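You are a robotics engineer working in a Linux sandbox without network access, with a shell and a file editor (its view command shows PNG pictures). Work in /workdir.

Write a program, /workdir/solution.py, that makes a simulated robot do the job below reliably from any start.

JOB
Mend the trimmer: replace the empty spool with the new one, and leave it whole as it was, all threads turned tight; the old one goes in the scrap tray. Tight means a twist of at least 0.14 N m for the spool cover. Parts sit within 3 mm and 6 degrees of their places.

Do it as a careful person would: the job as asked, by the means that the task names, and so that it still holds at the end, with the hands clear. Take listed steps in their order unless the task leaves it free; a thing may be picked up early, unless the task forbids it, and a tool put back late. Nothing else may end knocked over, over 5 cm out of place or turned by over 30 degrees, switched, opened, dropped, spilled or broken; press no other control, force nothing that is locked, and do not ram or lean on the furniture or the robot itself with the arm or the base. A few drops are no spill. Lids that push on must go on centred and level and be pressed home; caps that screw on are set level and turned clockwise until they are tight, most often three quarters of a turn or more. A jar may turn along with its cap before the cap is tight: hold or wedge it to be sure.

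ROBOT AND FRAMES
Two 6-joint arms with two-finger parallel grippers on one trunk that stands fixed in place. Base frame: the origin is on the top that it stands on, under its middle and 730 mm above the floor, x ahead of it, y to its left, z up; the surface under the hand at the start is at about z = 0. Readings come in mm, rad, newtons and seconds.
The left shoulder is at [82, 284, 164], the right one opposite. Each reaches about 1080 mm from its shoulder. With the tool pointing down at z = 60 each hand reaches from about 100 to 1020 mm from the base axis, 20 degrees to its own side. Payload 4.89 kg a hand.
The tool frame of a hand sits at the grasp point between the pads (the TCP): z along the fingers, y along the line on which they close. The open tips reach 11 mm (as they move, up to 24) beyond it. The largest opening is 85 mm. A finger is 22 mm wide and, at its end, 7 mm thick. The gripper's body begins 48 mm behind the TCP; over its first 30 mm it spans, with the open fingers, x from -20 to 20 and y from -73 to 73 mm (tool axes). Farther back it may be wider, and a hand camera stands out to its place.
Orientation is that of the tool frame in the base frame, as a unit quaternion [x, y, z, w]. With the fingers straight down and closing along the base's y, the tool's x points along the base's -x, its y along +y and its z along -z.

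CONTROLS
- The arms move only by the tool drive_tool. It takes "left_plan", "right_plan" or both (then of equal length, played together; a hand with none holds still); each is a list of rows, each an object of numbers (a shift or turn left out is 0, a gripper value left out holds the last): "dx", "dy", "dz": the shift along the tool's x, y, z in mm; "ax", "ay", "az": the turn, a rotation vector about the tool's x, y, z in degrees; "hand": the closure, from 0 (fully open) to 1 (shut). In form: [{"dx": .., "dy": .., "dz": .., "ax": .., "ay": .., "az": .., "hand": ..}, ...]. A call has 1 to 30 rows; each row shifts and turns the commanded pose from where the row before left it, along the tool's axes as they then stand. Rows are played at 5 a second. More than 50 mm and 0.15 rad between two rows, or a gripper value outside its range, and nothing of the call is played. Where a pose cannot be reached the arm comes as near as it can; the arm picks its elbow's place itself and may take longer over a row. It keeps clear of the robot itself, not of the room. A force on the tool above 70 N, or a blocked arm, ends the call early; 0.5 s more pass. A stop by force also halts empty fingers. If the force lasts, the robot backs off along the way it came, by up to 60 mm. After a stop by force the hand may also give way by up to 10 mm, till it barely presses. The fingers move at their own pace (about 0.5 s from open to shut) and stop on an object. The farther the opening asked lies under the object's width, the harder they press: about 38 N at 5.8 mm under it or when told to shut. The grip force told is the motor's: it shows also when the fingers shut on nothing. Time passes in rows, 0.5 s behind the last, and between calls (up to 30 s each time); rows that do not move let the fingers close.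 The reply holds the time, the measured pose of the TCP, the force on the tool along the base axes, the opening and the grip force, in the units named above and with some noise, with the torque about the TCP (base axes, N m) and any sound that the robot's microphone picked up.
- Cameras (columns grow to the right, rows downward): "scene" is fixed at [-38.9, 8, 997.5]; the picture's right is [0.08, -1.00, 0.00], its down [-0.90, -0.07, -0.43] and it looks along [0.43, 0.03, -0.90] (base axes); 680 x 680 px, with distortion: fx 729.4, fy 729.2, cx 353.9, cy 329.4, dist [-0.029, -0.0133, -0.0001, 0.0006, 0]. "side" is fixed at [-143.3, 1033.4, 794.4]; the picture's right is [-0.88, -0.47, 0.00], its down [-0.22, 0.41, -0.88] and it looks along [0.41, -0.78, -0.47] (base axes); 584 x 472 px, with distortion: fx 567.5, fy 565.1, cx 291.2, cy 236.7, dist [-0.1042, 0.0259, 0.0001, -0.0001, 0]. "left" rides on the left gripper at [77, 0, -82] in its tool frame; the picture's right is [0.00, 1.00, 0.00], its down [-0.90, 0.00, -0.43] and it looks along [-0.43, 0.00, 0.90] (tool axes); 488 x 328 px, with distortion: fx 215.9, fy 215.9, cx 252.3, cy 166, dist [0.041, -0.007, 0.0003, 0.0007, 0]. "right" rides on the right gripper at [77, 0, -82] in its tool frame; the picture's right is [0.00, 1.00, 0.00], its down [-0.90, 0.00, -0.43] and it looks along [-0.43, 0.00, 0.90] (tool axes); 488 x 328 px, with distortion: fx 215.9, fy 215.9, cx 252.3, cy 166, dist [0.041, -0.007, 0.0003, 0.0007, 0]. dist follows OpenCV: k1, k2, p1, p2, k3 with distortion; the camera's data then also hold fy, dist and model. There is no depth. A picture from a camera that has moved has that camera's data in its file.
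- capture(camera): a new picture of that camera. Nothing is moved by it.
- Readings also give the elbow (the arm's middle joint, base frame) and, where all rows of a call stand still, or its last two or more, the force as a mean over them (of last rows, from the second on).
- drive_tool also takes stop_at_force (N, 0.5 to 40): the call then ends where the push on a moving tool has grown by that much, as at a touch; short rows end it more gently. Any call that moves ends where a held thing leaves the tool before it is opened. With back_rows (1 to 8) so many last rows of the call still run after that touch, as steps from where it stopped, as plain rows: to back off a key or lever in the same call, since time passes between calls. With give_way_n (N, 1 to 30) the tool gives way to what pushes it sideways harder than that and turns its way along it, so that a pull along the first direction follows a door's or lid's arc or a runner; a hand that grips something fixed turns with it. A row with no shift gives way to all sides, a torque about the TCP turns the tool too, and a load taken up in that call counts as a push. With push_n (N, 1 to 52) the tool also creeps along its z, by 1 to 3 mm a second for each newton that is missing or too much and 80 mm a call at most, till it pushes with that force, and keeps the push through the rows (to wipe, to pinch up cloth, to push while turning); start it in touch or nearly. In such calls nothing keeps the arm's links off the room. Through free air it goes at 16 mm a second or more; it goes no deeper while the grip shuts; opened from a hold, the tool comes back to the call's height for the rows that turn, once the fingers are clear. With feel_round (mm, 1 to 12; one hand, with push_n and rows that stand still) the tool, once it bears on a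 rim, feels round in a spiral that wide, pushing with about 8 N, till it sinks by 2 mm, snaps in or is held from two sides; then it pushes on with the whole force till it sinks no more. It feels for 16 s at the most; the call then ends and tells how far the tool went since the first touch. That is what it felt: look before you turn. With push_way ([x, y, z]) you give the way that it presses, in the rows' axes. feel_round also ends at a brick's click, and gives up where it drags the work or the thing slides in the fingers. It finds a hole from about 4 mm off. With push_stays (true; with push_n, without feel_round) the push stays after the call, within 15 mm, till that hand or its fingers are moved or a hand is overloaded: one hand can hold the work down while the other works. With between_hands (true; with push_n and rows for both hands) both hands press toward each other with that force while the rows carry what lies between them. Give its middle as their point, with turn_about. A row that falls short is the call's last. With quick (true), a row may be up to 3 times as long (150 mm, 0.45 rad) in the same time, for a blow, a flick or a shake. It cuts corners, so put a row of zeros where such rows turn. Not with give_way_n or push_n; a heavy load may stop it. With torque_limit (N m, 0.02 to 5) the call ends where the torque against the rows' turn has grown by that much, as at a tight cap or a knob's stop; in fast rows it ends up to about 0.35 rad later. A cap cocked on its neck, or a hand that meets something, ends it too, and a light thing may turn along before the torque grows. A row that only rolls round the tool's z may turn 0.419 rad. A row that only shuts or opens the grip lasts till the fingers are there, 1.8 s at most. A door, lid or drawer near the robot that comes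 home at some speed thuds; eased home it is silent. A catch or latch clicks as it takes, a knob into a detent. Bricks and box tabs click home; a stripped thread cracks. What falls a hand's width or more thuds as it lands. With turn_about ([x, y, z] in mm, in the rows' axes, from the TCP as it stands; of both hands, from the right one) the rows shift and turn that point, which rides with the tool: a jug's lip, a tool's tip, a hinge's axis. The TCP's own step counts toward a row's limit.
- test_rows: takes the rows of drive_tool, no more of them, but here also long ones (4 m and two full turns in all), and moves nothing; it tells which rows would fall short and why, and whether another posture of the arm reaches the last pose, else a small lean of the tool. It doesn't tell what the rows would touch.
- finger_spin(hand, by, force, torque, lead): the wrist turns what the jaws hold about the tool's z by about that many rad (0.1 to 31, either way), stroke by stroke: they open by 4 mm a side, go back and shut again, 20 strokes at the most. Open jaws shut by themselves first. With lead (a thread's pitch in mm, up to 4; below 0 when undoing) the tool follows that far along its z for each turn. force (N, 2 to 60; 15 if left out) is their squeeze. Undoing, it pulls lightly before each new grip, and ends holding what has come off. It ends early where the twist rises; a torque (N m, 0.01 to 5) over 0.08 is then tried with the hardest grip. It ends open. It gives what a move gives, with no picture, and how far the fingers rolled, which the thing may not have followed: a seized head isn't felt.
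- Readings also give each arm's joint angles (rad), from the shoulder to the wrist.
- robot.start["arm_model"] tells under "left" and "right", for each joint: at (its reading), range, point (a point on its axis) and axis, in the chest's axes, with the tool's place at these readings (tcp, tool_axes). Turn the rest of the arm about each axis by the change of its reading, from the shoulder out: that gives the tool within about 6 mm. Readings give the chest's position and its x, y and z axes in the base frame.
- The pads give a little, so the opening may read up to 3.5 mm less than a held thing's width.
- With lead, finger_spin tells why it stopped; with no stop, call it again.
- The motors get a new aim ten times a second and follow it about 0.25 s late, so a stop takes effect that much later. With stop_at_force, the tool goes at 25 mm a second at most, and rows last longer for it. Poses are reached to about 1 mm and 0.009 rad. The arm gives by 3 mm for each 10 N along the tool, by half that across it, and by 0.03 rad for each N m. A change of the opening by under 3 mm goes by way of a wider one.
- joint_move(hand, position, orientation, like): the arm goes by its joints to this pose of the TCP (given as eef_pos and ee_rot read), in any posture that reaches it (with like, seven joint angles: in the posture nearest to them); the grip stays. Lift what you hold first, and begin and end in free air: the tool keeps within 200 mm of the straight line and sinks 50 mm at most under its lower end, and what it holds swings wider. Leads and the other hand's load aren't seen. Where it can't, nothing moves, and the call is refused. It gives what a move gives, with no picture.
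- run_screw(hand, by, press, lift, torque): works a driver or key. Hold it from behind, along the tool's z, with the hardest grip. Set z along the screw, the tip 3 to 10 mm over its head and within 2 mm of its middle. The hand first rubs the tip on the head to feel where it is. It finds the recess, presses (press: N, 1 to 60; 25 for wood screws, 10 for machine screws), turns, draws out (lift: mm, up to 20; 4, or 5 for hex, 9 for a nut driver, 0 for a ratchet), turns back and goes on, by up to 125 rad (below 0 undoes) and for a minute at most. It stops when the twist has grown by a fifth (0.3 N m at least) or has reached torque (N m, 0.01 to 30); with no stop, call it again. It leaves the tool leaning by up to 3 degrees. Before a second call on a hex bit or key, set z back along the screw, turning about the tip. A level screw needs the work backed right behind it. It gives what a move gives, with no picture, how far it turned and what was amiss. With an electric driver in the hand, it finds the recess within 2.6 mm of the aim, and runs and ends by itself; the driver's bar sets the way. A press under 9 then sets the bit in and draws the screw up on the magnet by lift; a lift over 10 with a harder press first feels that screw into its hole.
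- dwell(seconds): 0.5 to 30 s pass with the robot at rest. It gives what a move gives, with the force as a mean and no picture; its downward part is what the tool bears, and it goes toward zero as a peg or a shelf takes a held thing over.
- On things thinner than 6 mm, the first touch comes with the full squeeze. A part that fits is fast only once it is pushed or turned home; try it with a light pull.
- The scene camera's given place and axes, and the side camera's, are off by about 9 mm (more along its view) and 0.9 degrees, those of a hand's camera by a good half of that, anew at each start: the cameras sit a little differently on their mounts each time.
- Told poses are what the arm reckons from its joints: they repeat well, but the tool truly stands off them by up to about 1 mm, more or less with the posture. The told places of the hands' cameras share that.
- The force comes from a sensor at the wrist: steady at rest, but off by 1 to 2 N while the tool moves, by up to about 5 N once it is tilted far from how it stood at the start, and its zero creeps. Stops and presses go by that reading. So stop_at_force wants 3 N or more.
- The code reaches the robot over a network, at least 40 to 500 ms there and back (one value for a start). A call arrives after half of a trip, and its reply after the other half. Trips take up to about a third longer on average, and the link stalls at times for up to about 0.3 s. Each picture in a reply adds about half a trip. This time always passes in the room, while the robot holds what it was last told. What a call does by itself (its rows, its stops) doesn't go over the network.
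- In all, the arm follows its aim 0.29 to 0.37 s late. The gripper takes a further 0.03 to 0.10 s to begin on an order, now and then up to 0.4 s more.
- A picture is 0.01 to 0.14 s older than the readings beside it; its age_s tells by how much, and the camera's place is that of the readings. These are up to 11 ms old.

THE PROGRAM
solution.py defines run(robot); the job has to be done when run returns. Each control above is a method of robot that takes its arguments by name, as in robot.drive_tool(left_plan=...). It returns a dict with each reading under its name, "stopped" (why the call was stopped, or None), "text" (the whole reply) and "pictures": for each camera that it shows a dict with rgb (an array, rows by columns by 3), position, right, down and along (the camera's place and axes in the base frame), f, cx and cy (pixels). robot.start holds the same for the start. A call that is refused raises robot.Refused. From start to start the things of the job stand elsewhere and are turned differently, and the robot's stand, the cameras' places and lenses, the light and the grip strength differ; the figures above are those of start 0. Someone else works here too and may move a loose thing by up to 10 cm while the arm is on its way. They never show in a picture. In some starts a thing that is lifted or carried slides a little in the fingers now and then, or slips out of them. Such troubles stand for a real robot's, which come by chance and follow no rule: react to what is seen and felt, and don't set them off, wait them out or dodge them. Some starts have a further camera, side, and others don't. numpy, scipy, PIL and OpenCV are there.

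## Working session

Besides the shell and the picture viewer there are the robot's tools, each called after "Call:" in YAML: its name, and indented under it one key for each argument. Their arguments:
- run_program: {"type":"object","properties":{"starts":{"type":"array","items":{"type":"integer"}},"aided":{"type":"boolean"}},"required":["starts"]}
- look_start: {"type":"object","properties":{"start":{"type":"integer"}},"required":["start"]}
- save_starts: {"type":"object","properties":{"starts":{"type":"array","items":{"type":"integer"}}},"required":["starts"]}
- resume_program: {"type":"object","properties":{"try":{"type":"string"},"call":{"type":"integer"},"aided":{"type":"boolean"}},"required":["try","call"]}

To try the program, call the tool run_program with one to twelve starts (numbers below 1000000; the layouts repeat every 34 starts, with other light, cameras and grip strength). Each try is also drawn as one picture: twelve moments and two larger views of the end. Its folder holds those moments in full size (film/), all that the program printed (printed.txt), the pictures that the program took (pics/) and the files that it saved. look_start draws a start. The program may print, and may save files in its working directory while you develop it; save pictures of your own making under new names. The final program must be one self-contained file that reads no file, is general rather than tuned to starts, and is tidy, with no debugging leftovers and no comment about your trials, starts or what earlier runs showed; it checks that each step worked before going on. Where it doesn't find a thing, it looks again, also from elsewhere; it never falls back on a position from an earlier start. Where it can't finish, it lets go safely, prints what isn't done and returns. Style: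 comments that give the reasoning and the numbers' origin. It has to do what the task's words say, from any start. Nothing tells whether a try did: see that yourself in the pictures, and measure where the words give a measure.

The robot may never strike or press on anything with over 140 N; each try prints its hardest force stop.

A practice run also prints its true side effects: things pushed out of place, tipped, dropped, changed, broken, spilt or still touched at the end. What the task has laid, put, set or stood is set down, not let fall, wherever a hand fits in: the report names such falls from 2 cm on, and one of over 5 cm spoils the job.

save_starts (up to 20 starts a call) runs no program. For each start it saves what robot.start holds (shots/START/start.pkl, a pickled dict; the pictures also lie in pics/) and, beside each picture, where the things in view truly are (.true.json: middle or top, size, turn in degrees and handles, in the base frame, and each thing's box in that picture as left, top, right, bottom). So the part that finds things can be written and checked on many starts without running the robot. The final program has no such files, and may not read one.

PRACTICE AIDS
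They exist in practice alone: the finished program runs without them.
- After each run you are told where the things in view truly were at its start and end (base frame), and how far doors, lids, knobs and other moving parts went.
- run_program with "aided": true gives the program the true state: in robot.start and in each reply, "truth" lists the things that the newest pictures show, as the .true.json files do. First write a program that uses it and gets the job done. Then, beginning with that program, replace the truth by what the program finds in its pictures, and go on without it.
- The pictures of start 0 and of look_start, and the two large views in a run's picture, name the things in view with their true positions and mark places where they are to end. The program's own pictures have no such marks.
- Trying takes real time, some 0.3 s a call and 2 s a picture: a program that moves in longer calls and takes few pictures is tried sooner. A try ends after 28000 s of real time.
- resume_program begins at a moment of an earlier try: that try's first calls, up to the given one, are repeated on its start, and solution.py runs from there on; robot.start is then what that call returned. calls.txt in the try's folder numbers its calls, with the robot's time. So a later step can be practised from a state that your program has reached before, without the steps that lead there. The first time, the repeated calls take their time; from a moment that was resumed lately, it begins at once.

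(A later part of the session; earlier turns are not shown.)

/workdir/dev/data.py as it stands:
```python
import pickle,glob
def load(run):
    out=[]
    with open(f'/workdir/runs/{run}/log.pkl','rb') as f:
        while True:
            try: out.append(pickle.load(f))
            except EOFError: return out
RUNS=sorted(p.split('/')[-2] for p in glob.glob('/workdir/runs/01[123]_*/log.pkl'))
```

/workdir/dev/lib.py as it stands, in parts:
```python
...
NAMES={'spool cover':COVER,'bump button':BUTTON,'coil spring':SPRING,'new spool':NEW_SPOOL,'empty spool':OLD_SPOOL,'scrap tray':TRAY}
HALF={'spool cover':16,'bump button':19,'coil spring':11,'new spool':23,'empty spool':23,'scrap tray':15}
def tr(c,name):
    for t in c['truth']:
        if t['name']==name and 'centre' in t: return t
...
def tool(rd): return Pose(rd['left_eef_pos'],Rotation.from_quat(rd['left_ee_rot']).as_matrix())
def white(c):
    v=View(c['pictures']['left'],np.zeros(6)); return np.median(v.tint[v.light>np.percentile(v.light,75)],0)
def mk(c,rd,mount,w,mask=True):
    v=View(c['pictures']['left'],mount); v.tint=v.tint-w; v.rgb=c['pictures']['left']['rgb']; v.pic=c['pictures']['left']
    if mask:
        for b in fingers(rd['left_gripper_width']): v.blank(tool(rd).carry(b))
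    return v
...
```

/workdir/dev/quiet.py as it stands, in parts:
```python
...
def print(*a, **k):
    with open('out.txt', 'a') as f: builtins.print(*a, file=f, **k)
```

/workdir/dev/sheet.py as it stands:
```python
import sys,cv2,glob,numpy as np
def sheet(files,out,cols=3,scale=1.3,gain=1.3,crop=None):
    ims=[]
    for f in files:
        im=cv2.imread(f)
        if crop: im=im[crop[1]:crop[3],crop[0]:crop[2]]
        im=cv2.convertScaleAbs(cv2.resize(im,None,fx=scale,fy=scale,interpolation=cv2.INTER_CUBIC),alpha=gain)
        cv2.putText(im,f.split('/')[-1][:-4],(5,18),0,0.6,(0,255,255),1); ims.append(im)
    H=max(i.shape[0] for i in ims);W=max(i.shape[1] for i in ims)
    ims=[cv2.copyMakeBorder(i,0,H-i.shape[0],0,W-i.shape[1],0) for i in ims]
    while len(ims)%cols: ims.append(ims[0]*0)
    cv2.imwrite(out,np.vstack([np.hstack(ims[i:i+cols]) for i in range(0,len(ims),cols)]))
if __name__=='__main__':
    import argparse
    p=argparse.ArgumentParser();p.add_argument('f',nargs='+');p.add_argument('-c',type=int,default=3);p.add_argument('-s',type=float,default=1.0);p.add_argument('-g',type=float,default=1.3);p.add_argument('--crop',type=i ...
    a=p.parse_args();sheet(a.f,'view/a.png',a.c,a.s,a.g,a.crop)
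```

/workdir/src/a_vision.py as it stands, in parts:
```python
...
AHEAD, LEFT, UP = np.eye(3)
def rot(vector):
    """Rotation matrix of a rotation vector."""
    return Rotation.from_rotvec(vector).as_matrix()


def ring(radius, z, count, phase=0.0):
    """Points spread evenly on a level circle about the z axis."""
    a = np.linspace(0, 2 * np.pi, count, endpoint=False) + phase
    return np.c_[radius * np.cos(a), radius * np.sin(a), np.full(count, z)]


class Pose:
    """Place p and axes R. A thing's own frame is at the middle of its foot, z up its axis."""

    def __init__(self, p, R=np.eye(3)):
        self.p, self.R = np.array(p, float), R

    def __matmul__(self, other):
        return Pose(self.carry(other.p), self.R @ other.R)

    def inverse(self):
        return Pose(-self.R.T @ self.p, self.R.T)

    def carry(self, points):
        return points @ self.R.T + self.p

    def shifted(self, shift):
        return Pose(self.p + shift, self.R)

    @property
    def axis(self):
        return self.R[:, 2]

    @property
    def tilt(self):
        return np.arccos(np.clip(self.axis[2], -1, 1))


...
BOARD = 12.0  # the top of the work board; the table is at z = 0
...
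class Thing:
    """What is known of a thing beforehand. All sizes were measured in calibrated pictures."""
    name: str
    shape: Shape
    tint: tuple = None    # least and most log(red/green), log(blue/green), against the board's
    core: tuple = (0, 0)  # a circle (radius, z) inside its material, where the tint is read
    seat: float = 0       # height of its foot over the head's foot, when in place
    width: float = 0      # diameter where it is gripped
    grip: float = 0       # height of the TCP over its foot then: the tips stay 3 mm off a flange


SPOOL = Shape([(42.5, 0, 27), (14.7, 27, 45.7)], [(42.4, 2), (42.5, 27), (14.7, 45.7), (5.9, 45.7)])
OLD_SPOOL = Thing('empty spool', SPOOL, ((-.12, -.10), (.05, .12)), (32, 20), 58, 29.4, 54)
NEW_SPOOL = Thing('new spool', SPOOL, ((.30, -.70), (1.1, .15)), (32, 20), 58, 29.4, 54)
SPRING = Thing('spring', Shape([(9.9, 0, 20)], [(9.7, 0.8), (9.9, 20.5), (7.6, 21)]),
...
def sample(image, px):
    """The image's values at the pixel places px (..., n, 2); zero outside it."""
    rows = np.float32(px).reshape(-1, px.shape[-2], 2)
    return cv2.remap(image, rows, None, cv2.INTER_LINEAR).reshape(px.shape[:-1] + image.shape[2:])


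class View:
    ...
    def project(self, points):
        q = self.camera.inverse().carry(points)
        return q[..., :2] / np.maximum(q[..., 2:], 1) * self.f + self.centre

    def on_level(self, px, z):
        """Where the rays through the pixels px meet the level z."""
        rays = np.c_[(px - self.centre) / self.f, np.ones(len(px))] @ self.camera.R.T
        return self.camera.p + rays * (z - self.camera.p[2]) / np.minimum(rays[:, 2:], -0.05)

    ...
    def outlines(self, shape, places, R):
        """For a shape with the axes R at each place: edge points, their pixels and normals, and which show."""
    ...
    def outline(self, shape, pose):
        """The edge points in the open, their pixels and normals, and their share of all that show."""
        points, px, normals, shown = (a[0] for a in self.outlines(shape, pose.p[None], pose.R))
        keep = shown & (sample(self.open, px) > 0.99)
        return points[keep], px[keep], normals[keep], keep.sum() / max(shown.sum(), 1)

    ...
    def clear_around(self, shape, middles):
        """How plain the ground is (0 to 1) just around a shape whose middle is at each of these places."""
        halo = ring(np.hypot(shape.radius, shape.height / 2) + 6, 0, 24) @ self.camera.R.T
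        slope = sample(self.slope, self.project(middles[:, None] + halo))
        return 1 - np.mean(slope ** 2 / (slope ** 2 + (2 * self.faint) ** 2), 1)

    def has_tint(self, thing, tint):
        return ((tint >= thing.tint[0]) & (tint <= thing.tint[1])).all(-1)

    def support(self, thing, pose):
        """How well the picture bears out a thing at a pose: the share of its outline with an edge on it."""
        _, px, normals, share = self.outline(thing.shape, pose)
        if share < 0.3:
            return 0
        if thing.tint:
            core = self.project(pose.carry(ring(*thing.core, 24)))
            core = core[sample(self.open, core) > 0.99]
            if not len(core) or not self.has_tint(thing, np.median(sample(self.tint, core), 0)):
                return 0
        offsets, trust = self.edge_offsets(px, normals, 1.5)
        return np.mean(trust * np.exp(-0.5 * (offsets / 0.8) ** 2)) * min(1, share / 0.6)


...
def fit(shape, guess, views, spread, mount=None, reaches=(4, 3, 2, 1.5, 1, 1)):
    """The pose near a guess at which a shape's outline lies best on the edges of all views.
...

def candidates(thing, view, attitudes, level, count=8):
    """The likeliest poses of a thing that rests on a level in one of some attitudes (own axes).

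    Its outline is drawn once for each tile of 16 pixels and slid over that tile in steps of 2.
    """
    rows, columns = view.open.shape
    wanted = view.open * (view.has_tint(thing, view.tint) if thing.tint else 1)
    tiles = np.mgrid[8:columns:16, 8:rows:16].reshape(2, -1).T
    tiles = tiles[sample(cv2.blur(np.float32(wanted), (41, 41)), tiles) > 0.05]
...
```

```bash
cd /workdir/dev; python - <<'E'
s=open('../src/a_vision.py').read()
a=s.index('def candidates(')
s=s[:a]+'''def candidates(thing, view, attitudes, level, around, within):
    """The likeliest few poses of a thing that rests on a level, near a place, in one of some attitudes.

    Its outline is drawn once for each tile of 16 pixels and slid over that tile in steps of 2.
    """
    rows, columns = view.open.shape
    wanted = view.open * (view.has_tint(thing, view.tint) if thing.tint else 1)
    tiles = np.mgrid[8:columns:16, 8:rows:16].reshape(2, -1).T
    tiles = tiles[(sample(cv2.blur(np.float32(wanted), (41, 41)), tiles) > 0.05)
                  & (apart(view.on_level(tiles, level + thing.shape.height / 2), around) < within)]
    if not len(tiles):
        return []
    shifts = np.mgrid[-8:8:2, -8:8:2].reshape(2, -1).T
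    ways = cv2.GaussianBlur(view.ways * view.open[..., None], (0, 0), 1.3)
    ways = np.pad(ways[..., 0] + 1j * ways[..., 1], 16).astype(np.complex64)
    found = []
    for R in attitudes:
        middle = R[:, 2] * thing.shape.height / 2
        z = level - (thing.shape.hull @ R[2]).min() + middle[2]
        _, px, normals, shown = view.outlines(thing.shape, view.on_level(tiles, z) - middle, R)
        px = np.clip(np.rint(px), -8, [columns + 7, rows + 7]).astype(int) + 16
        cells = (px @ [1, columns + 32])[..., None] + shifts @ [1, columns + 32]
        weights = shown * (normals[..., 0] - 1j * normals[..., 1]) ** 2
        scores = (weights[:, None] @ ways.take(cells))[:, 0].real / (shown.sum(1, keepdims=True) + 5)
        middles = view.on_level(tiles + shifts[scores.argmax(1)], z)
        scores = scores.max(1) * view.clear_around(thing.shape, middles) ** 2
        found += [(scores[k], middles[k], Pose(middles[k] - middle, R)) for k in np.argsort(-scores)[:6]]
    chosen = []
    for _, middle, pose in sorted(found, key=lambda entry: -entry[0]):
        # At most three for one place, so that other places get their turn.
        if len(chosen) < 6 and sum(apart(middle, other) < 30 for other, _ in chosen) < 3:
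            chosen.append((middle, pose))
    return [pose for _, pose in chosen]


def leaning(*degrees):
    """Attitudes of an axis that leans by these angles, to all sides, about 17 degrees apart."""
    return [rot(hinge * tilt) for tilt in np.radians(degrees)
            for hinge in ring(1, 0, int(np.ceil(21 * np.sin(tilt) + 1e-3)))]


def ways_to_rest(thing):
    """How a thing may lie: attitudes, the level under it, the spread for the fit, and a weight.

    A leaning outline has more freedom to fit by chance, so it has to fit better to be believed.
    """
    if not thing.grip:  # the head and the tray stand flat, turned any way
        turns = [rot(UP * yaw) for yaw in np.radians(np.arange(0, 180, 10))]
        return [(turns, BOARD, (5, 5, 8, 0, 0, 0.1), 1)]
    flat, free = (4, 4, 0.5, 0, 0, 0), (5, 5, 5, 0.1, 0.1, 0)
    return [(leaning(0), 0, flat, 1), (leaning(0), BOARD, flat, 1),
            (leaning(13), 0, free, 0.88),  # over the edge of the board
            (leaning(30, 50, 70, 90, 110, 130, 150, 180), BOARD / 2, free, 0.8)]


def ranked(thing, views, around, within):
    """The poses of a thing near a place that all views bear out, with their scores, best first."""
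    found = []
    for attitudes, level, spread, weight in ways_to_rest(thing):
        for guess in candidates(thing, views[-1], attitudes, level, around, within):
            pose = fit(thing.shape, guess, views, spread)
            supports = [view.support(thing, pose) for view in views]
            clear = views[-1].clear_around(thing.shape, thing.middle(pose)[None])[0]
            found.append((weight * np.prod(supports) ** (1 / len(views)) * min(1, clear / 0.75), pose))
    return sorted(found, key=lambda entry: -entry[0])
'''
s=s.replace('''class Pose:''','''def apart(a, b):
    """The distance between places as seen from above."""
    return np.linalg.norm(np.asarray(a)[..., :2] - np.asarray(b)[..., :2], axis=-1)


class Pose:''')
s=s.replace('''a flange

''','''a flange

    def middle(self, pose):
        return pose.carry(UP * self.shape.height / 2)

''',1)
s=s.replace("(offsets / 0.8) ** 2","offsets ** 2")
open('../src/a_vision.py','w').write(s)
E
cat > t9.py <<'E'
from lib import *
MM=pickle.load(open('mm.pkl','rb'))
from collections import defaultdict
R=defaultdict(list)
for r in RUNS[int(sys.argv[1])::2]:
    L=[l for l in load(r) if 'left' in l[1]['pictures']]; w=white(L[0][1])
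    for i,(t,c,rd) in enumerate(L):
        for n,th in NAMES.items():
            q=tr(c,n)
            if not q or q['foot_top_z'][0]>20: continue
            if not (t in('far '+n,'near '+n,'lost '+n) or (t=='wide' and n!='empty spool' and L[i-1][0]!='wide') or (t=='survey' and n in('new spool','scrap tray'))): continue
            vs=[mk(c,rd,MM[r],w)]; ctr=np.array(q['centre']); within=170 if t!='survey' else 600
            if t.startswith('near'):
                t2,c2,rd2=L[i-1]; q2=tr(c2,n)
                if not t2.startswith('far') or not q2 or np.linalg.norm(ctr-q2['centre'])>1: continue
                vs.insert(0,mk(c2,rd2,MM[r],w)); within=35
            px=vs[-1].project(ctr[None])[0]
            if not(25<px[0]<460 and 20<px[1]<190): continue
            t0=time.time()
            o=ranked(th,vs,ctr+(0 if within<50 else [50,-30,0]),within)
            dt=time.time()-t0
            mid=lambda p:p.p+p.axis*HALF[n]
            true=[(s,p) for s,p in o if np.linalg.norm(mid(p)-ctr)<20]; false=[s for s,p in o if np.linalg.norm(mid(p)-ctr)>=20]
            s,p=true[0] if true else (0,Pose(ctr*np.nan))
            R[n,t.split()[0]].append([s,max(false+[0]),*(mid(p)-ctr),np.degrees(p.tilt)-q['tilt'],dt])
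            e=np.array(R[n,t.split()[0]][-1])
            if s<max(false+[0.3])+.05 or (within<50 and (abs(e[2:5]).max()>2 or abs(e[5])>3)): print(r,t,n,px,e)
for k in sorted(R):
    a=np.array(R[k]); print(k,len(a),'true',np.percentile(a[:,0],[0,50]),'false',np.percentile(a[:,1],[50,100]),'err mean',np.nanmean(a[:,2:6],0),'max',np.nanmax(abs(a[:,2:6]),0),'t %.1f'%a[:,6].mean())
E
(OMP_NUM_THREADS=1 python t9.py 0 > o0.txt &  OMP_NUM_THREADS=1 python t9.py 1 > o1.txt; wait); cat o0.txt o1.txt
```

```text
011_start1 far coil spring coil spring [251.62 127.64] [  0.46   0.53   3.61  -0.07 -12.     0.     0.69]
011_start8 far coil spring coil spring [252.79 126.39] [ 0.48  0.52 -4.69  6.53 -2.15 48.27  0.88]
012_start11 far coil spring coil spring [249.62 124.49] [  0.52   0.53   3.56   2.36 -12.01   0.     0.8 ]
012_start3 far coil spring coil spring [254.4  136.24] [  0.42   0.52   3.85  -2.9  -12.     0.     0.79]
012_start6 far coil spring coil spring [248.86 128.5 ] [ 0.52  0.52 -0.63  0.87 -0.    0.    0.77]
012_start9 far coil spring coil spring [247.47 130.66] [ 0.49  0.53 -3.27  3.84 -3.03 31.09  0.6 ]
013_start13 wide new spool [ 39.01 137.97] [ 0.47  0.44 -1.57  2.14 -0.06  0.    0.34]
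013_start13 far coil spring coil spring [250.91 124.88] [  0.56   0.51   3.71   0.61 -12.01   0.     0.62]
013_start15 far coil spring coil spring [256.   128.18] [  0.56   0.52   3.4   -0.06 -12.     0.     0.57]
013_start17 wide coil spring [220.35  91.7 ] [  0.48   0.53   1.5    0.08 -11.99   0.     0.47]
013_start17 far coil spring coil spring [251.74 130.96] [  0.51   0.52   3.7    0.06 -11.99   0.     0.63]
013_start19 far coil spring coil spring [251.39 127.77] [  0.53   0.52   2.32   1.17 -12.     0.     0.67]
013_start23 far coil spring coil spring [255.72 129.66] [  0.54   0.54   4.42  -1.2  -12.     0.     0.65]
('bump button', 'far') 12 true [0.65 0.68] false [0. 0.] err mean [-0.08  0.11 -2.37 28.33] max [  3.37   1.48   8.59 177.55] t 0.2
('bump button', 'near') 11 true [0.66 0.72] false [0. 0.] err mean [-0.06  0.22 -0.08  0.  ] max [0.73 1.18 0.22 0.  ] t 0.3
('bump button', 'wide') 6 true [0.75 0.77] false [0.   0.45] err mean [  4.13  -1.65 -10.01   0.  ] max [ 6.02  3.31 12.05  0.  ] t 0.2
('coil spring', 'far') 12 true [0.42 0.52] false [0.52 0.54] err mean [ 1.58  1.01 -8.43  6.61] max [ 4.69  6.53 12.01 48.27] t 0.7
('coil spring', 'near') 10 true [0.5  0.55] false [0.31 0.35] err mean [-0.52  0.22 -0.    0.  ] max [1.5  0.92 0.05 0.  ] t 0.3
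('coil spring', 'wide') 6 true [0.48 0.59] false [0.52 0.54] err mean [-1.14  2.3  -9.97 37.53] max [  6.43   9.47  12.01 130.84] t 0.6
('new spool', 'far') 13 true [0.73 0.8 ] false [0.26 0.51] err mean [-0.26  0.02 -0.33 -0.59] max [1.23 0.87 0.95 2.5 ] t 0.4
('new spool', 'lost') 1 true [0.75 0.75] false [0.31 0.31] err mean [-0.75 -0.89  0.01  0.  ] max [0.75 0.89 0.01 0.  ] t 0.4
('new spool', 'near') 13 true [0.68 0.79] false [0.2  0.28] err mean [-0.24  0.06 -0.29 -0.3 ] max [0.9  1.01 0.94 1.53] t 0.4
('new spool', 'survey') 12 true [0.59 0.71] false [0.33 0.59] err mean [ 0.06  0.28 -0.24 -0.24] max [1.53 2.84 1.16 1.65] t 0.6
('new spool', 'wide') 3 true [0.47 0.63] false [0.44 0.45] err mean [-0.35  0.69 -0.04  0.  ] max [1.57 2.14 0.06 0.  ] t 0.4
('scrap tray', 'survey') 12 true [0.71 0.79] false [0.42 0.48] err mean [ 1.73 -2.75 -3.77  0.  ] max [4.62 5.39 7.04 0.  ] t 0.1
('spool cover', 'far') 12 true [0.61 0.72] false [0.12 0.36] err mean [ 0.05  0.34 -0.1   0.  ] max [0.74 1.12 0.16 0.  ] t 1.1
('spool cover', 'near') 11 true [0.61 0.71] false [0.15 0.23] err mean [ 0.1   0.27 -0.21  0.  ] max [1.2  1.03 0.4  0.  ] t 0.5
('spool cover', 'wide') 6 true [0.73 0.76] false [0.37 0.49] err mean [ 0.08  0.49 -0.06  0.  ] max [0.62 1.26 0.09 0.  ] t 0.7
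012_start10 far coil spring coil spring [254.41 127.94] [ 0.55  0.53 -0.88  0.9  -0.01  0.    0.75]
012_start7 far coil spring coil spring [256.38 128.57] [  0.52   0.52   3.99  -2.83 -11.99   0.     0.73]
013_start12 wide new spool [ 51.26 151.65] [ 0.44  0.43  0.92  2.19 -0.11  0.    0.42]
013_start16 wide coil spring [223.74  88.36] [ 0.55  0.53 -2.25 -3.5  -8.04 93.11  0.48]
013_start20 wide coil spring [217.9   88.55] [  0.52   0.52   1.13  -0.38 -11.99   0.     0.63]
013_start20 far coil spring coil spring [249.44 128.63] [  0.57   0.53   2.51   2.03 -11.98   0.     0.85]
013_start22 wide coil spring [220.35  85.32] [ 0.56  0.53 -2.83  6.74 -2.25 46.28  0.69]
('bump button', 'far') 11 true [0.64 0.69] false [0. 0.] err mean [-0.28 -0.01 -1.58 30.38] max [  2.88   1.27   8.21 177.45] t 0.2
('bump button', 'near') 11 true [0.62 0.71] false [0. 0.] err mean [-0.12  0.12 -0.04  0.  ] max [0.74 1.22 0.11 0.  ] t 0.3
('bump button', 'wide') 6 true [0.73 0.77] false [0.   0.49] err mean [  4.11  -2.2  -12.02   0.  ] max [ 5.92  3.15 12.07  0.  ] t 0.2
('coil spring', 'far') 11 true [0.52 0.6 ] false [0.53 0.53] err mean [ 1.3   0.51 -8.04 13.54] max [  4.63   4.8   12.01 148.95] t 0.8
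('coil spring', 'near') 11 true [0.44 0.59] false [0.18 0.38] err mean [-0.09  0.17 -0.02  0.  ] max [0.73 0.8  0.07 0.  ] t 0.3
('coil spring', 'wide') 6 true [0.52 0.57] false [0.53 0.53] err mean [-2.27  2.05 -7.62 44.04] max [ 7.64 10.65 12.   93.62] t 0.6
('new spool', 'far') 12 true [0.76 0.83] false [0.3  0.41] err mean [-0.13  0.13 -0.58 -0.44] max [1.22 1.52 1.87 1.75] t 0.5
('new spool', 'lost') 1 true [0.93 0.93] false [0.39 0.39] err mean [ 0.16 -0.34  0.07  0.  ] max [0.16 0.34 0.07 0.  ] t 0.5
('new spool', 'near') 11 true [0.63 0.8 ] false [0.19 0.27] err mean [-0.16  0.21 -0.24 -0.25] max [0.91 1.45 0.86 1.4 ] t 0.5
('new spool', 'survey') 11 true [0.36 0.64] false [0.32 0.4 ] err mean [ 0.11  0.74 -0.4  -0.19] max [4.02 3.59 1.63 1.13] t 0.7
('new spool', 'wide') 2 true [0.44 0.55] false [0.39 0.43] err mean [-0.36  1.6  -0.99 -0.61] max [1.64 2.19 1.86 1.22] t 0.4
('scrap tray', 'survey') 11 true [0.73 0.83] false [0.4  0.58] err mean [ 1.04 -2.56 -2.96  0.  ] max [6.01 5.51 8.13 0.  ] t 0.1
('spool cover', 'far') 11 true [0.63 0.75] false [0.   0.42] err mean [-0.01  0.11 -0.09  0.  ] max [0.83 1.2  0.14 0.  ] t 1.1
('spool cover', 'near') 10 true [0.65 0.74] false [0.13 0.2 ] err mean [ 0.09  0.08 -0.2   0.  ] max [0.8  0.88 0.44 0.  ] t 0.4
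('spool cover', 'wide') 6 true [0.69 0.75] false [0.41 0.5 ] err mean [-0.36  0.12 -0.06  0.  ] max [1.06 1.14 0.1  0.  ] t 0.7
```

```bash
cd /workdir/dev; python - <<'E'
s=open('../src/a_vision.py').read()
s=s.replace('''        return np.mean(trust * np.exp(-0.5 * offsets ** 2)) * min(1, share / 0.6)
''','''        # The worst of four directions counts, as one long straight edge suits many outlines.
        weights = (normals @ ring(1, 0, 8)[:4, :2].T) ** 4
        shares = trust * np.exp(-0.5 * offsets ** 2) @ weights / (weights.sum(0) + 0.5)
        return shares.min() * min(1, share / 0.6)
''')
open('../src/a_vision.py','w').write(s)
E
(OMP_NUM_THREADS=1 python t9.py 0 > o0.txt &  OMP_NUM_THREADS=1 python t9.py 1 > o1.txt; wait); cat o0.txt o1.txt | cut -c1-150
cat > t10.py <<'E'
from lib import *
MM=pickle.load(open('mm.pkl','rb'))
from collections import defaultdict
R=defaultdict(list)
GR={'spool cover':34,'bump button':40,'coil spring':27,'empty spool':54,'new spool':54}
FLIP=np.diag([-1.,1,-1])
for r in RUNS:
    L=[l for l in load(r) if 'left' in l[1]['pictures']]; w=white(L[0][1])
    for i,(t,c,rd) in enumerate(L):
        for n,th in NAMES.items():
            q=tr(c,n)
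            if not q or t not in('hand '+n+' over','hand '+n+' lifted') or rd['left_gripper_width']<10: continue
            v=mk(c,rd,MM[r],w); T=tool(rd); ctr=np.array(q['centre'])
            g=T@Pose([0,0,GR[n]],FLIP)
            o=[]
            for dz in (0,-5):
                p=fit(th.shape,g@Pose([0,0,dz]),[v],(1.5,.5,3,.01,.04,0),reaches=(3,2,1.5,1,1)); o.append((v.support(th,p),p))
            s,p=max(o,key=lambda e:e[0])
            e=np.r_[s,T.R.T@(p.p+p.axis*HALF[n]-ctr),np.degrees((T.inverse()@p).axis[0]),T.R.T@(g.p+g.axis*HALF[n]-ctr),v.outline(th.shape,p)[3]]
            R[n].append(e)
            if n!='coil spring' and (abs(e[1:4]).max()>2 or s<.3): print(r,t,e,q['tilt'])
for k in R:
    a=np.array(R[k]); print(k,len(a),'sup',np.percentile(a[:,0],[0,10,50]),'err mean',a[:,1:].mean(0),'std',a[:,1:].std(0),'max',abs(a[:,1:5]).max(0))
E
python t10.py | tail -40
```

```text
011_start1 near coil spring coil spring [250.98 174.93] [  0.44   0.14   5.73  -1.15 -12.     0.     0.33]
011_start8 near coil spring coil spring [253.45 175.53] [  0.45   0.08   4.37  -0.53 -12.01   0.     0.29]
012_start6 near coil spring coil spring [245.78 176.92] [  0.52   0.16   4.98  -0.26 -12.01   0.     0.32]
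013_start17 wide coil spring [220.35  91.7 ] [  0.42   0.43   1.5    0.08 -11.99   0.     0.54]
('bump button', 'far') 12 true [0.56 0.59] false [0. 0.] err mean [ 0.18  0.29 -2.59  2.81] max [2.02 1.7  5.27 5.45] t 0.2
('bump button', 'near') 11 true [0.56 0.63] false [0. 0.] err mean [-0.06  0.22 -0.08  0.  ] max [0.73 1.18 0.22 0.  ] t 0.3
('bump button', 'wide') 6 true [0.64 0.69] false [0.   0.33] err mean [ 2.05 -0.4  -4.    0.  ] max [ 5.76  3.07 11.99  0.  ] t 0.3
('coil spring', 'far') 12 true [0.38 0.46] false [0.27 0.35] err mean [ 2.16  0.74 -8.92  9.86] max [ 5.42  6.53 12.01 48.27] t 0.7
('coil spring', 'near') 10 true [0.44 0.48] false [0.16 0.31] err mean [ 1.18 -0.11 -3.6   0.  ] max [ 5.73  1.37 12.01  0.  ] t 0.3
('coil spring', 'wide') 6 true [0.42 0.52] false [0.31 0.43] err mean [ -0.06   1.53 -10.     0.  ] max [ 6.43  9.47 12.01  0.  ] t 0.6
('new spool', 'far') 13 true [0.68 0.76] false [0.18 0.27] err mean [-0.27  0.02 -0.33 -0.59] max [1.23 0.87 0.95 2.5 ] t 0.4
('new spool', 'lost') 1 true [0.71 0.71] false [0.2 0.2] err mean [-0.72 -0.9  -0.    0.  ] max [0.72 0.9  0.   0.  ] t 0.4
('new spool', 'near') 13 true [0.67 0.76] false [0.13 0.2 ] err mean [-0.24  0.06 -0.29 -0.3 ] max [0.9  1.01 0.94 1.53] t 0.4
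('new spool', 'survey') 12 true [0.53 0.65] false [0.26 0.48] err mean [ 0.06  0.27 -0.25 -0.26] max [1.53 2.84 1.16 1.65] t 0.6
('new spool', 'wide') 3 true [0.45 0.61] false [0.29 0.29] err mean [-0.35  0.65 -0.06  0.  ] max [1.57 2.14 0.09 0.  ] t 0.4
('scrap tray', 'survey') 12 true [0.55 0.67] false [0.3  0.39] err mean [ 1.67 -2.68 -3.68  0.  ] max [4.62 5.39 7.04 0.  ] t 0.1
('spool cover', 'far') 12 true [0.55 0.68] false [0.01 0.28] err mean [ 0.05  0.35 -0.11  0.  ] max [0.74 1.15 0.16 0.  ] t 1.0
('spool cover', 'near') 11 true [0.55 0.65] false [0.11 0.17] err mean [ 0.1   0.27 -0.21  0.  ] max [1.19 1.03 0.4  0.  ] t 0.5
('spool cover', 'wide') 6 true [0.67 0.72] false [0.31 0.44] err mean [ 0.08  0.49 -0.06  0.  ] max [0.62 1.26 0.09 0.  ] t 0.7
011_start4 survey new spool [149.88  39.71] [0.33 0.12 4.02 3.59 0.27 0.8  0.67]
('bump button', 'far') 11 true [0.51 0.61] false [0. 0.] err mean [ 0.19  0.11 -2.66  3.55] max [ 3.82  1.39  8.26 10.76] t 0.3
('bump button', 'near') 11 true [0.5  0.62] false [0. 0.] err mean [-0.14  0.12 -0.03  0.  ] max [0.83 1.19 0.11 0.  ] t 0.3
('bump button', 'wide') 6 true [0.62 0.68] false [0.  0.4] err mean [ 2.   -0.94 -6.    0.  ] max [ 5.92  2.94 12.02  0.  ] t 0.2
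('coil spring', 'far') 11 true [0.46 0.52] false [0.28 0.41] err mean [ 0.93  0.56 -6.95 13.54] max [  4.39   4.8   12.   148.95] t 0.7
('coil spring', 'near') 11 true [0.38 0.53] false [0.08 0.35] err mean [-0.09  0.17 -0.02  0.  ] max [0.73 0.8  0.07 0.  ] t 0.4
('coil spring', 'wide') 6 true [0.47 0.53] false [0.36 0.38] err mean [-2.    2.59 -8.28 28.44] max [ 7.64 10.65 12.01 93.11] t 0.6
('new spool', 'far') 12 true [0.72 0.78] false [0.22 0.27] err mean [-0.13  0.13 -0.57 -0.44] max [1.22 1.52 1.81 1.78] t 0.5
('new spool', 'lost') 1 true [0.91 0.91] false [0.21 0.21] err mean [ 0.16 -0.34  0.07  0.  ] max [0.16 0.34 0.07 0.  ] t 0.5
('new spool', 'near') 11 true [0.6  0.77] false [0.12 0.23] err mean [-0.16  0.21 -0.24 -0.25] max [0.91 1.45 0.86 1.4 ] t 0.4
('new spool', 'survey') 11 true [0.33 0.6 ] false [0.25 0.33] err mean [ 0.08  0.73 -0.43 -0.12] max [4.02 3.59 1.63 0.8 ] t 0.6
('new spool', 'wide') 2 true [0.4 0.5] false [0.3  0.33] err mean [-0.36  1.6  -0.99 -0.61] max [1.64 2.19 1.86 1.22] t 0.5
('scrap tray', 'survey') 11 true [0.56 0.71] false [0.28 0.42] err mean [ 1.01 -2.51 -2.9   0.  ] max [6.01 5.51 8.13 0.  ] t 0.1
('spool cover', 'far') 11 true [0.56 0.68] false [0.   0.17] err mean [-0.02  0.12 -0.09  0.  ] max [0.77 1.26 0.15 0.  ] t 1.1
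('spool cover', 'near') 10 true [0.6  0.67] false [0.09 0.17] err mean [ 0.09  0.09 -0.2   0.  ] max [0.8  0.88 0.44 0.  ] t 0.5
('spool cover', 'wide') 6 true [0.6  0.73] false [0.36 0.45] err mean [-0.36  0.12 -0.06  0.  ] max [1.06 1.14 0.1  0.  ] t 0.6
011_start1 hand empty spool lifted [ 0.42 -1.01 -0.31  5.11 -1.57 -0.52 -0.06  1.    0.69] 0
011_start1 hand bump button over [ 0.45 -0.21 -0.14 -2.14  0.01 -0.1   0.   -0.1   0.5 ] 0
011_start4 hand bump button lifted [ 0.47  0.53 -0.03 -2.75 -0.5  -0.4  -0.05 -0.9   0.54] 1
011_start8 hand bump button lifted [ 0.42 -0.76  0.56  4.07  0.85 -0.3   0.3  -0.5   0.59] 1
011_start8 hand bump button over [ 0.45  0.01 -0.23 -2.38  0.37 -0.24 -0.3  -0.9   0.54] 0
012_start10 hand bump button lifted [ 0.47  0.63 -0.24 -2.11  0.41 -0.43 -0.18  0.1   0.52] 1
012_start10 hand bump button over [ 0.5   0.48 -0.33 -2.33 -0.09  0.21 -0.3  -0.7   0.52] 0
012_start11 hand bump button over [ 0.44 -1.32 -0.23  3.61  0.21  0.07 -0.06  0.2   0.59] 1
012_start11 hand bump button lifted [ 0.47 -1.67  0.66  4.37 -0.13 -0.5   0.7   0.8   0.59] 0
012_start2 hand bump button lifted [ 0.51  0.9  -0.01 -2.19  0.15 -0.1   0.03 -0.3   0.52] 0
012_start2 hand bump button over [ 0.53  0.05 -0.75 -2.2  -0.2  -0.4  -0.6   0.4   0.52] 0
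012_start5 hand bump button lifted [ 0.49  1.23  0.14 -2.08  0.69  0.51  0.16 -0.4   0.5 ] 0
013_start12 hand bump button over [ 0.46 -0.31  0.64  2.46  0.32  0.5   0.74  0.4   0.54] 1
013_start12 hand bump button lifted [ 0.38 -1.08  0.42  4.56 -0.04 -0.34  0.26  0.3   0.57] 0
013_start12 hand bump button over [ 0.39 -1.6   0.82  4.56  0.17 -1.08  0.8   0.6   0.57] 0
013_start13 hand bump button lifted [ 0.45 -1.8   0.58  2.46 -0.86 -1.27  0.29 -1.11  0.59] 1
013_start13 hand bump button over [ 0.26 -1.92 -0.21  3.06  0.17 -1.27 -0.25 -0.71  0.59] 1
013_start13 hand bump button lifted [ 0.41 -0.86  0.81  2.51  0.46 -0.    0.54 -0.7   0.59] 0
013_start13 hand bump button over [ 0.44  0.83  0.43 -2.08  0.13 -0.    0.14 -0.7   0.56] 0
013_start14 hand bump button lifted [ 0.39  0.37 -0.45 -2.3  -0.18 -0.92 -0.34 -0.3   0.5 ] 1
013_start15 hand bump button over [ 0.37 -1.7  -0.25  3.7   0.3  -0.8  -0.5   0.1   0.57] 1
013_start15 hand bump button over [ 0.44  0.24  0.02 -2.16 -0.55 -0.26 -0.06  0.4   0.52] 0
013_start16 hand bump button lifted [ 0.47  0.99  0.61 -2.11 -0.23  0.29  0.66 -0.    0.5 ] 1
013_start16 hand empty spool lifted [ 0.61  0.89  0.5   2.56 -1.61  0.2   0.46  0.    0.68] 0
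013_start16 hand bump button over [ 0.34  0.73 -0.2  -2.1   0.17  0.36 -0.16  0.1   0.44] 0
013_start17 hand bump button lifted [ 0.42  0.64 -0.34 -2.34  0.26  0.24 -0.44  0.3   0.46] 0
013_start17 hand bump button over [ 0.36 -0.86  0.35  5.7  -0.02 -0.16  0.26  1.1   0.57] 0
013_start19 hand bump button lifted [ 0.49  0.59  0.36 -2.37  0.1  -0.86  0.55 -0.3   0.56] 2
013_start19 hand bump button lifted [ 0.49 -0.28 -0.01  4.16  0.05 -0.1   0.1  -0.6   0.61] 0
013_start20 hand bump button over [ 0.28  0.55 -0.53  5.21  0.09  1.   -0.59  0.3   0.61] 0
013_start21 hand bump button over [ 0.53 -0.39  0.45  4.18  0.3   0.5   0.5   0.1   0.59] 0
spool cover 90 sup [0.39 0.52 0.61] err mean [-0.06  0.01  0.17  0.15  0.   -0.03 -0.23  0.7 ] std [0.6  0.47 0.4  0.51 0.57 0.4  0.9  0.01] max [1.68 1.03 1.01 1.25]
bump button 92 sup [0.26 0.4  0.48] err mean [ 0.09 -0.06 -0.29 -0.26 -0.14 -0.04  0.01  0.54] std [0.7  0.45 1.98 0.54 0.5  0.43 0.55 0.03] max [1.92 1.17 5.7  1.48]
coil spring 92 sup [0. 0. 0.] err mean [ 0.02 -0.01  0.14  0.   -0.01 -0.01  0.08  0.17] std [0.51 0.36 0.8  0.53 0.59 0.36 0.5  0.02] max [1.34 1.03 2.09 1.32]
empty spool 46 sup [0.41 0.46 0.55] err mean [ 0.48  0.24  0.38 -0.2  -0.1   0.1   0.08  0.68] std [0.62 0.54 1.   0.9  0.57 0.45 0.49 0.01] max [1.62 1.64 5.11 1.61]
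new spool 46 sup [0.6  0.65 0.71] err mean [-0.46  0.1   0.43 -0.01  0.02  0.07 -0.39  0.68] std [0.5  0.5  0.58 0.63 0.51 0.42 0.49 0.01] max [1.39 1.03 1.52 1.2 ]
```

```bash
cd /workdir; ls start0/pics runs/013_start12 | head -40; python dev/sheet.py start0/pics/000_side.png start0/pics/000_scene.png -c 2 -s 1.1 -g 1.0; grep -n "finger_spin" -A1 runs/013_start12/calls.txt | cut -c1-400 | head; grep -n "spin" runs/013_start12/out.txt | cut -c1-500
```

```text
runs/013_start12:
calls.txt
film
film.png
log.pkl
out.txt
pics
printed.txt
solution.py

start0/pics:
000_left.json
000_left.png
000_right.json
000_right.png
000_scene.json
000_scene.png
000_side.json
000_side.png
19:19 82.7 s finger_spin
20-20 82.8 s capture
2:spin t 82.7 p [358.9 180.6 134.9] err [0. 0. 0.] ypr [129.95  -0.19   0.67] F [-0.3  0.5 -0.8] T [-0.07, -0.03, -0.02] w 55.9 34.7 it has come off its thread and is still held {'fingers rolled': -11.694, 'strokes': 5}
```

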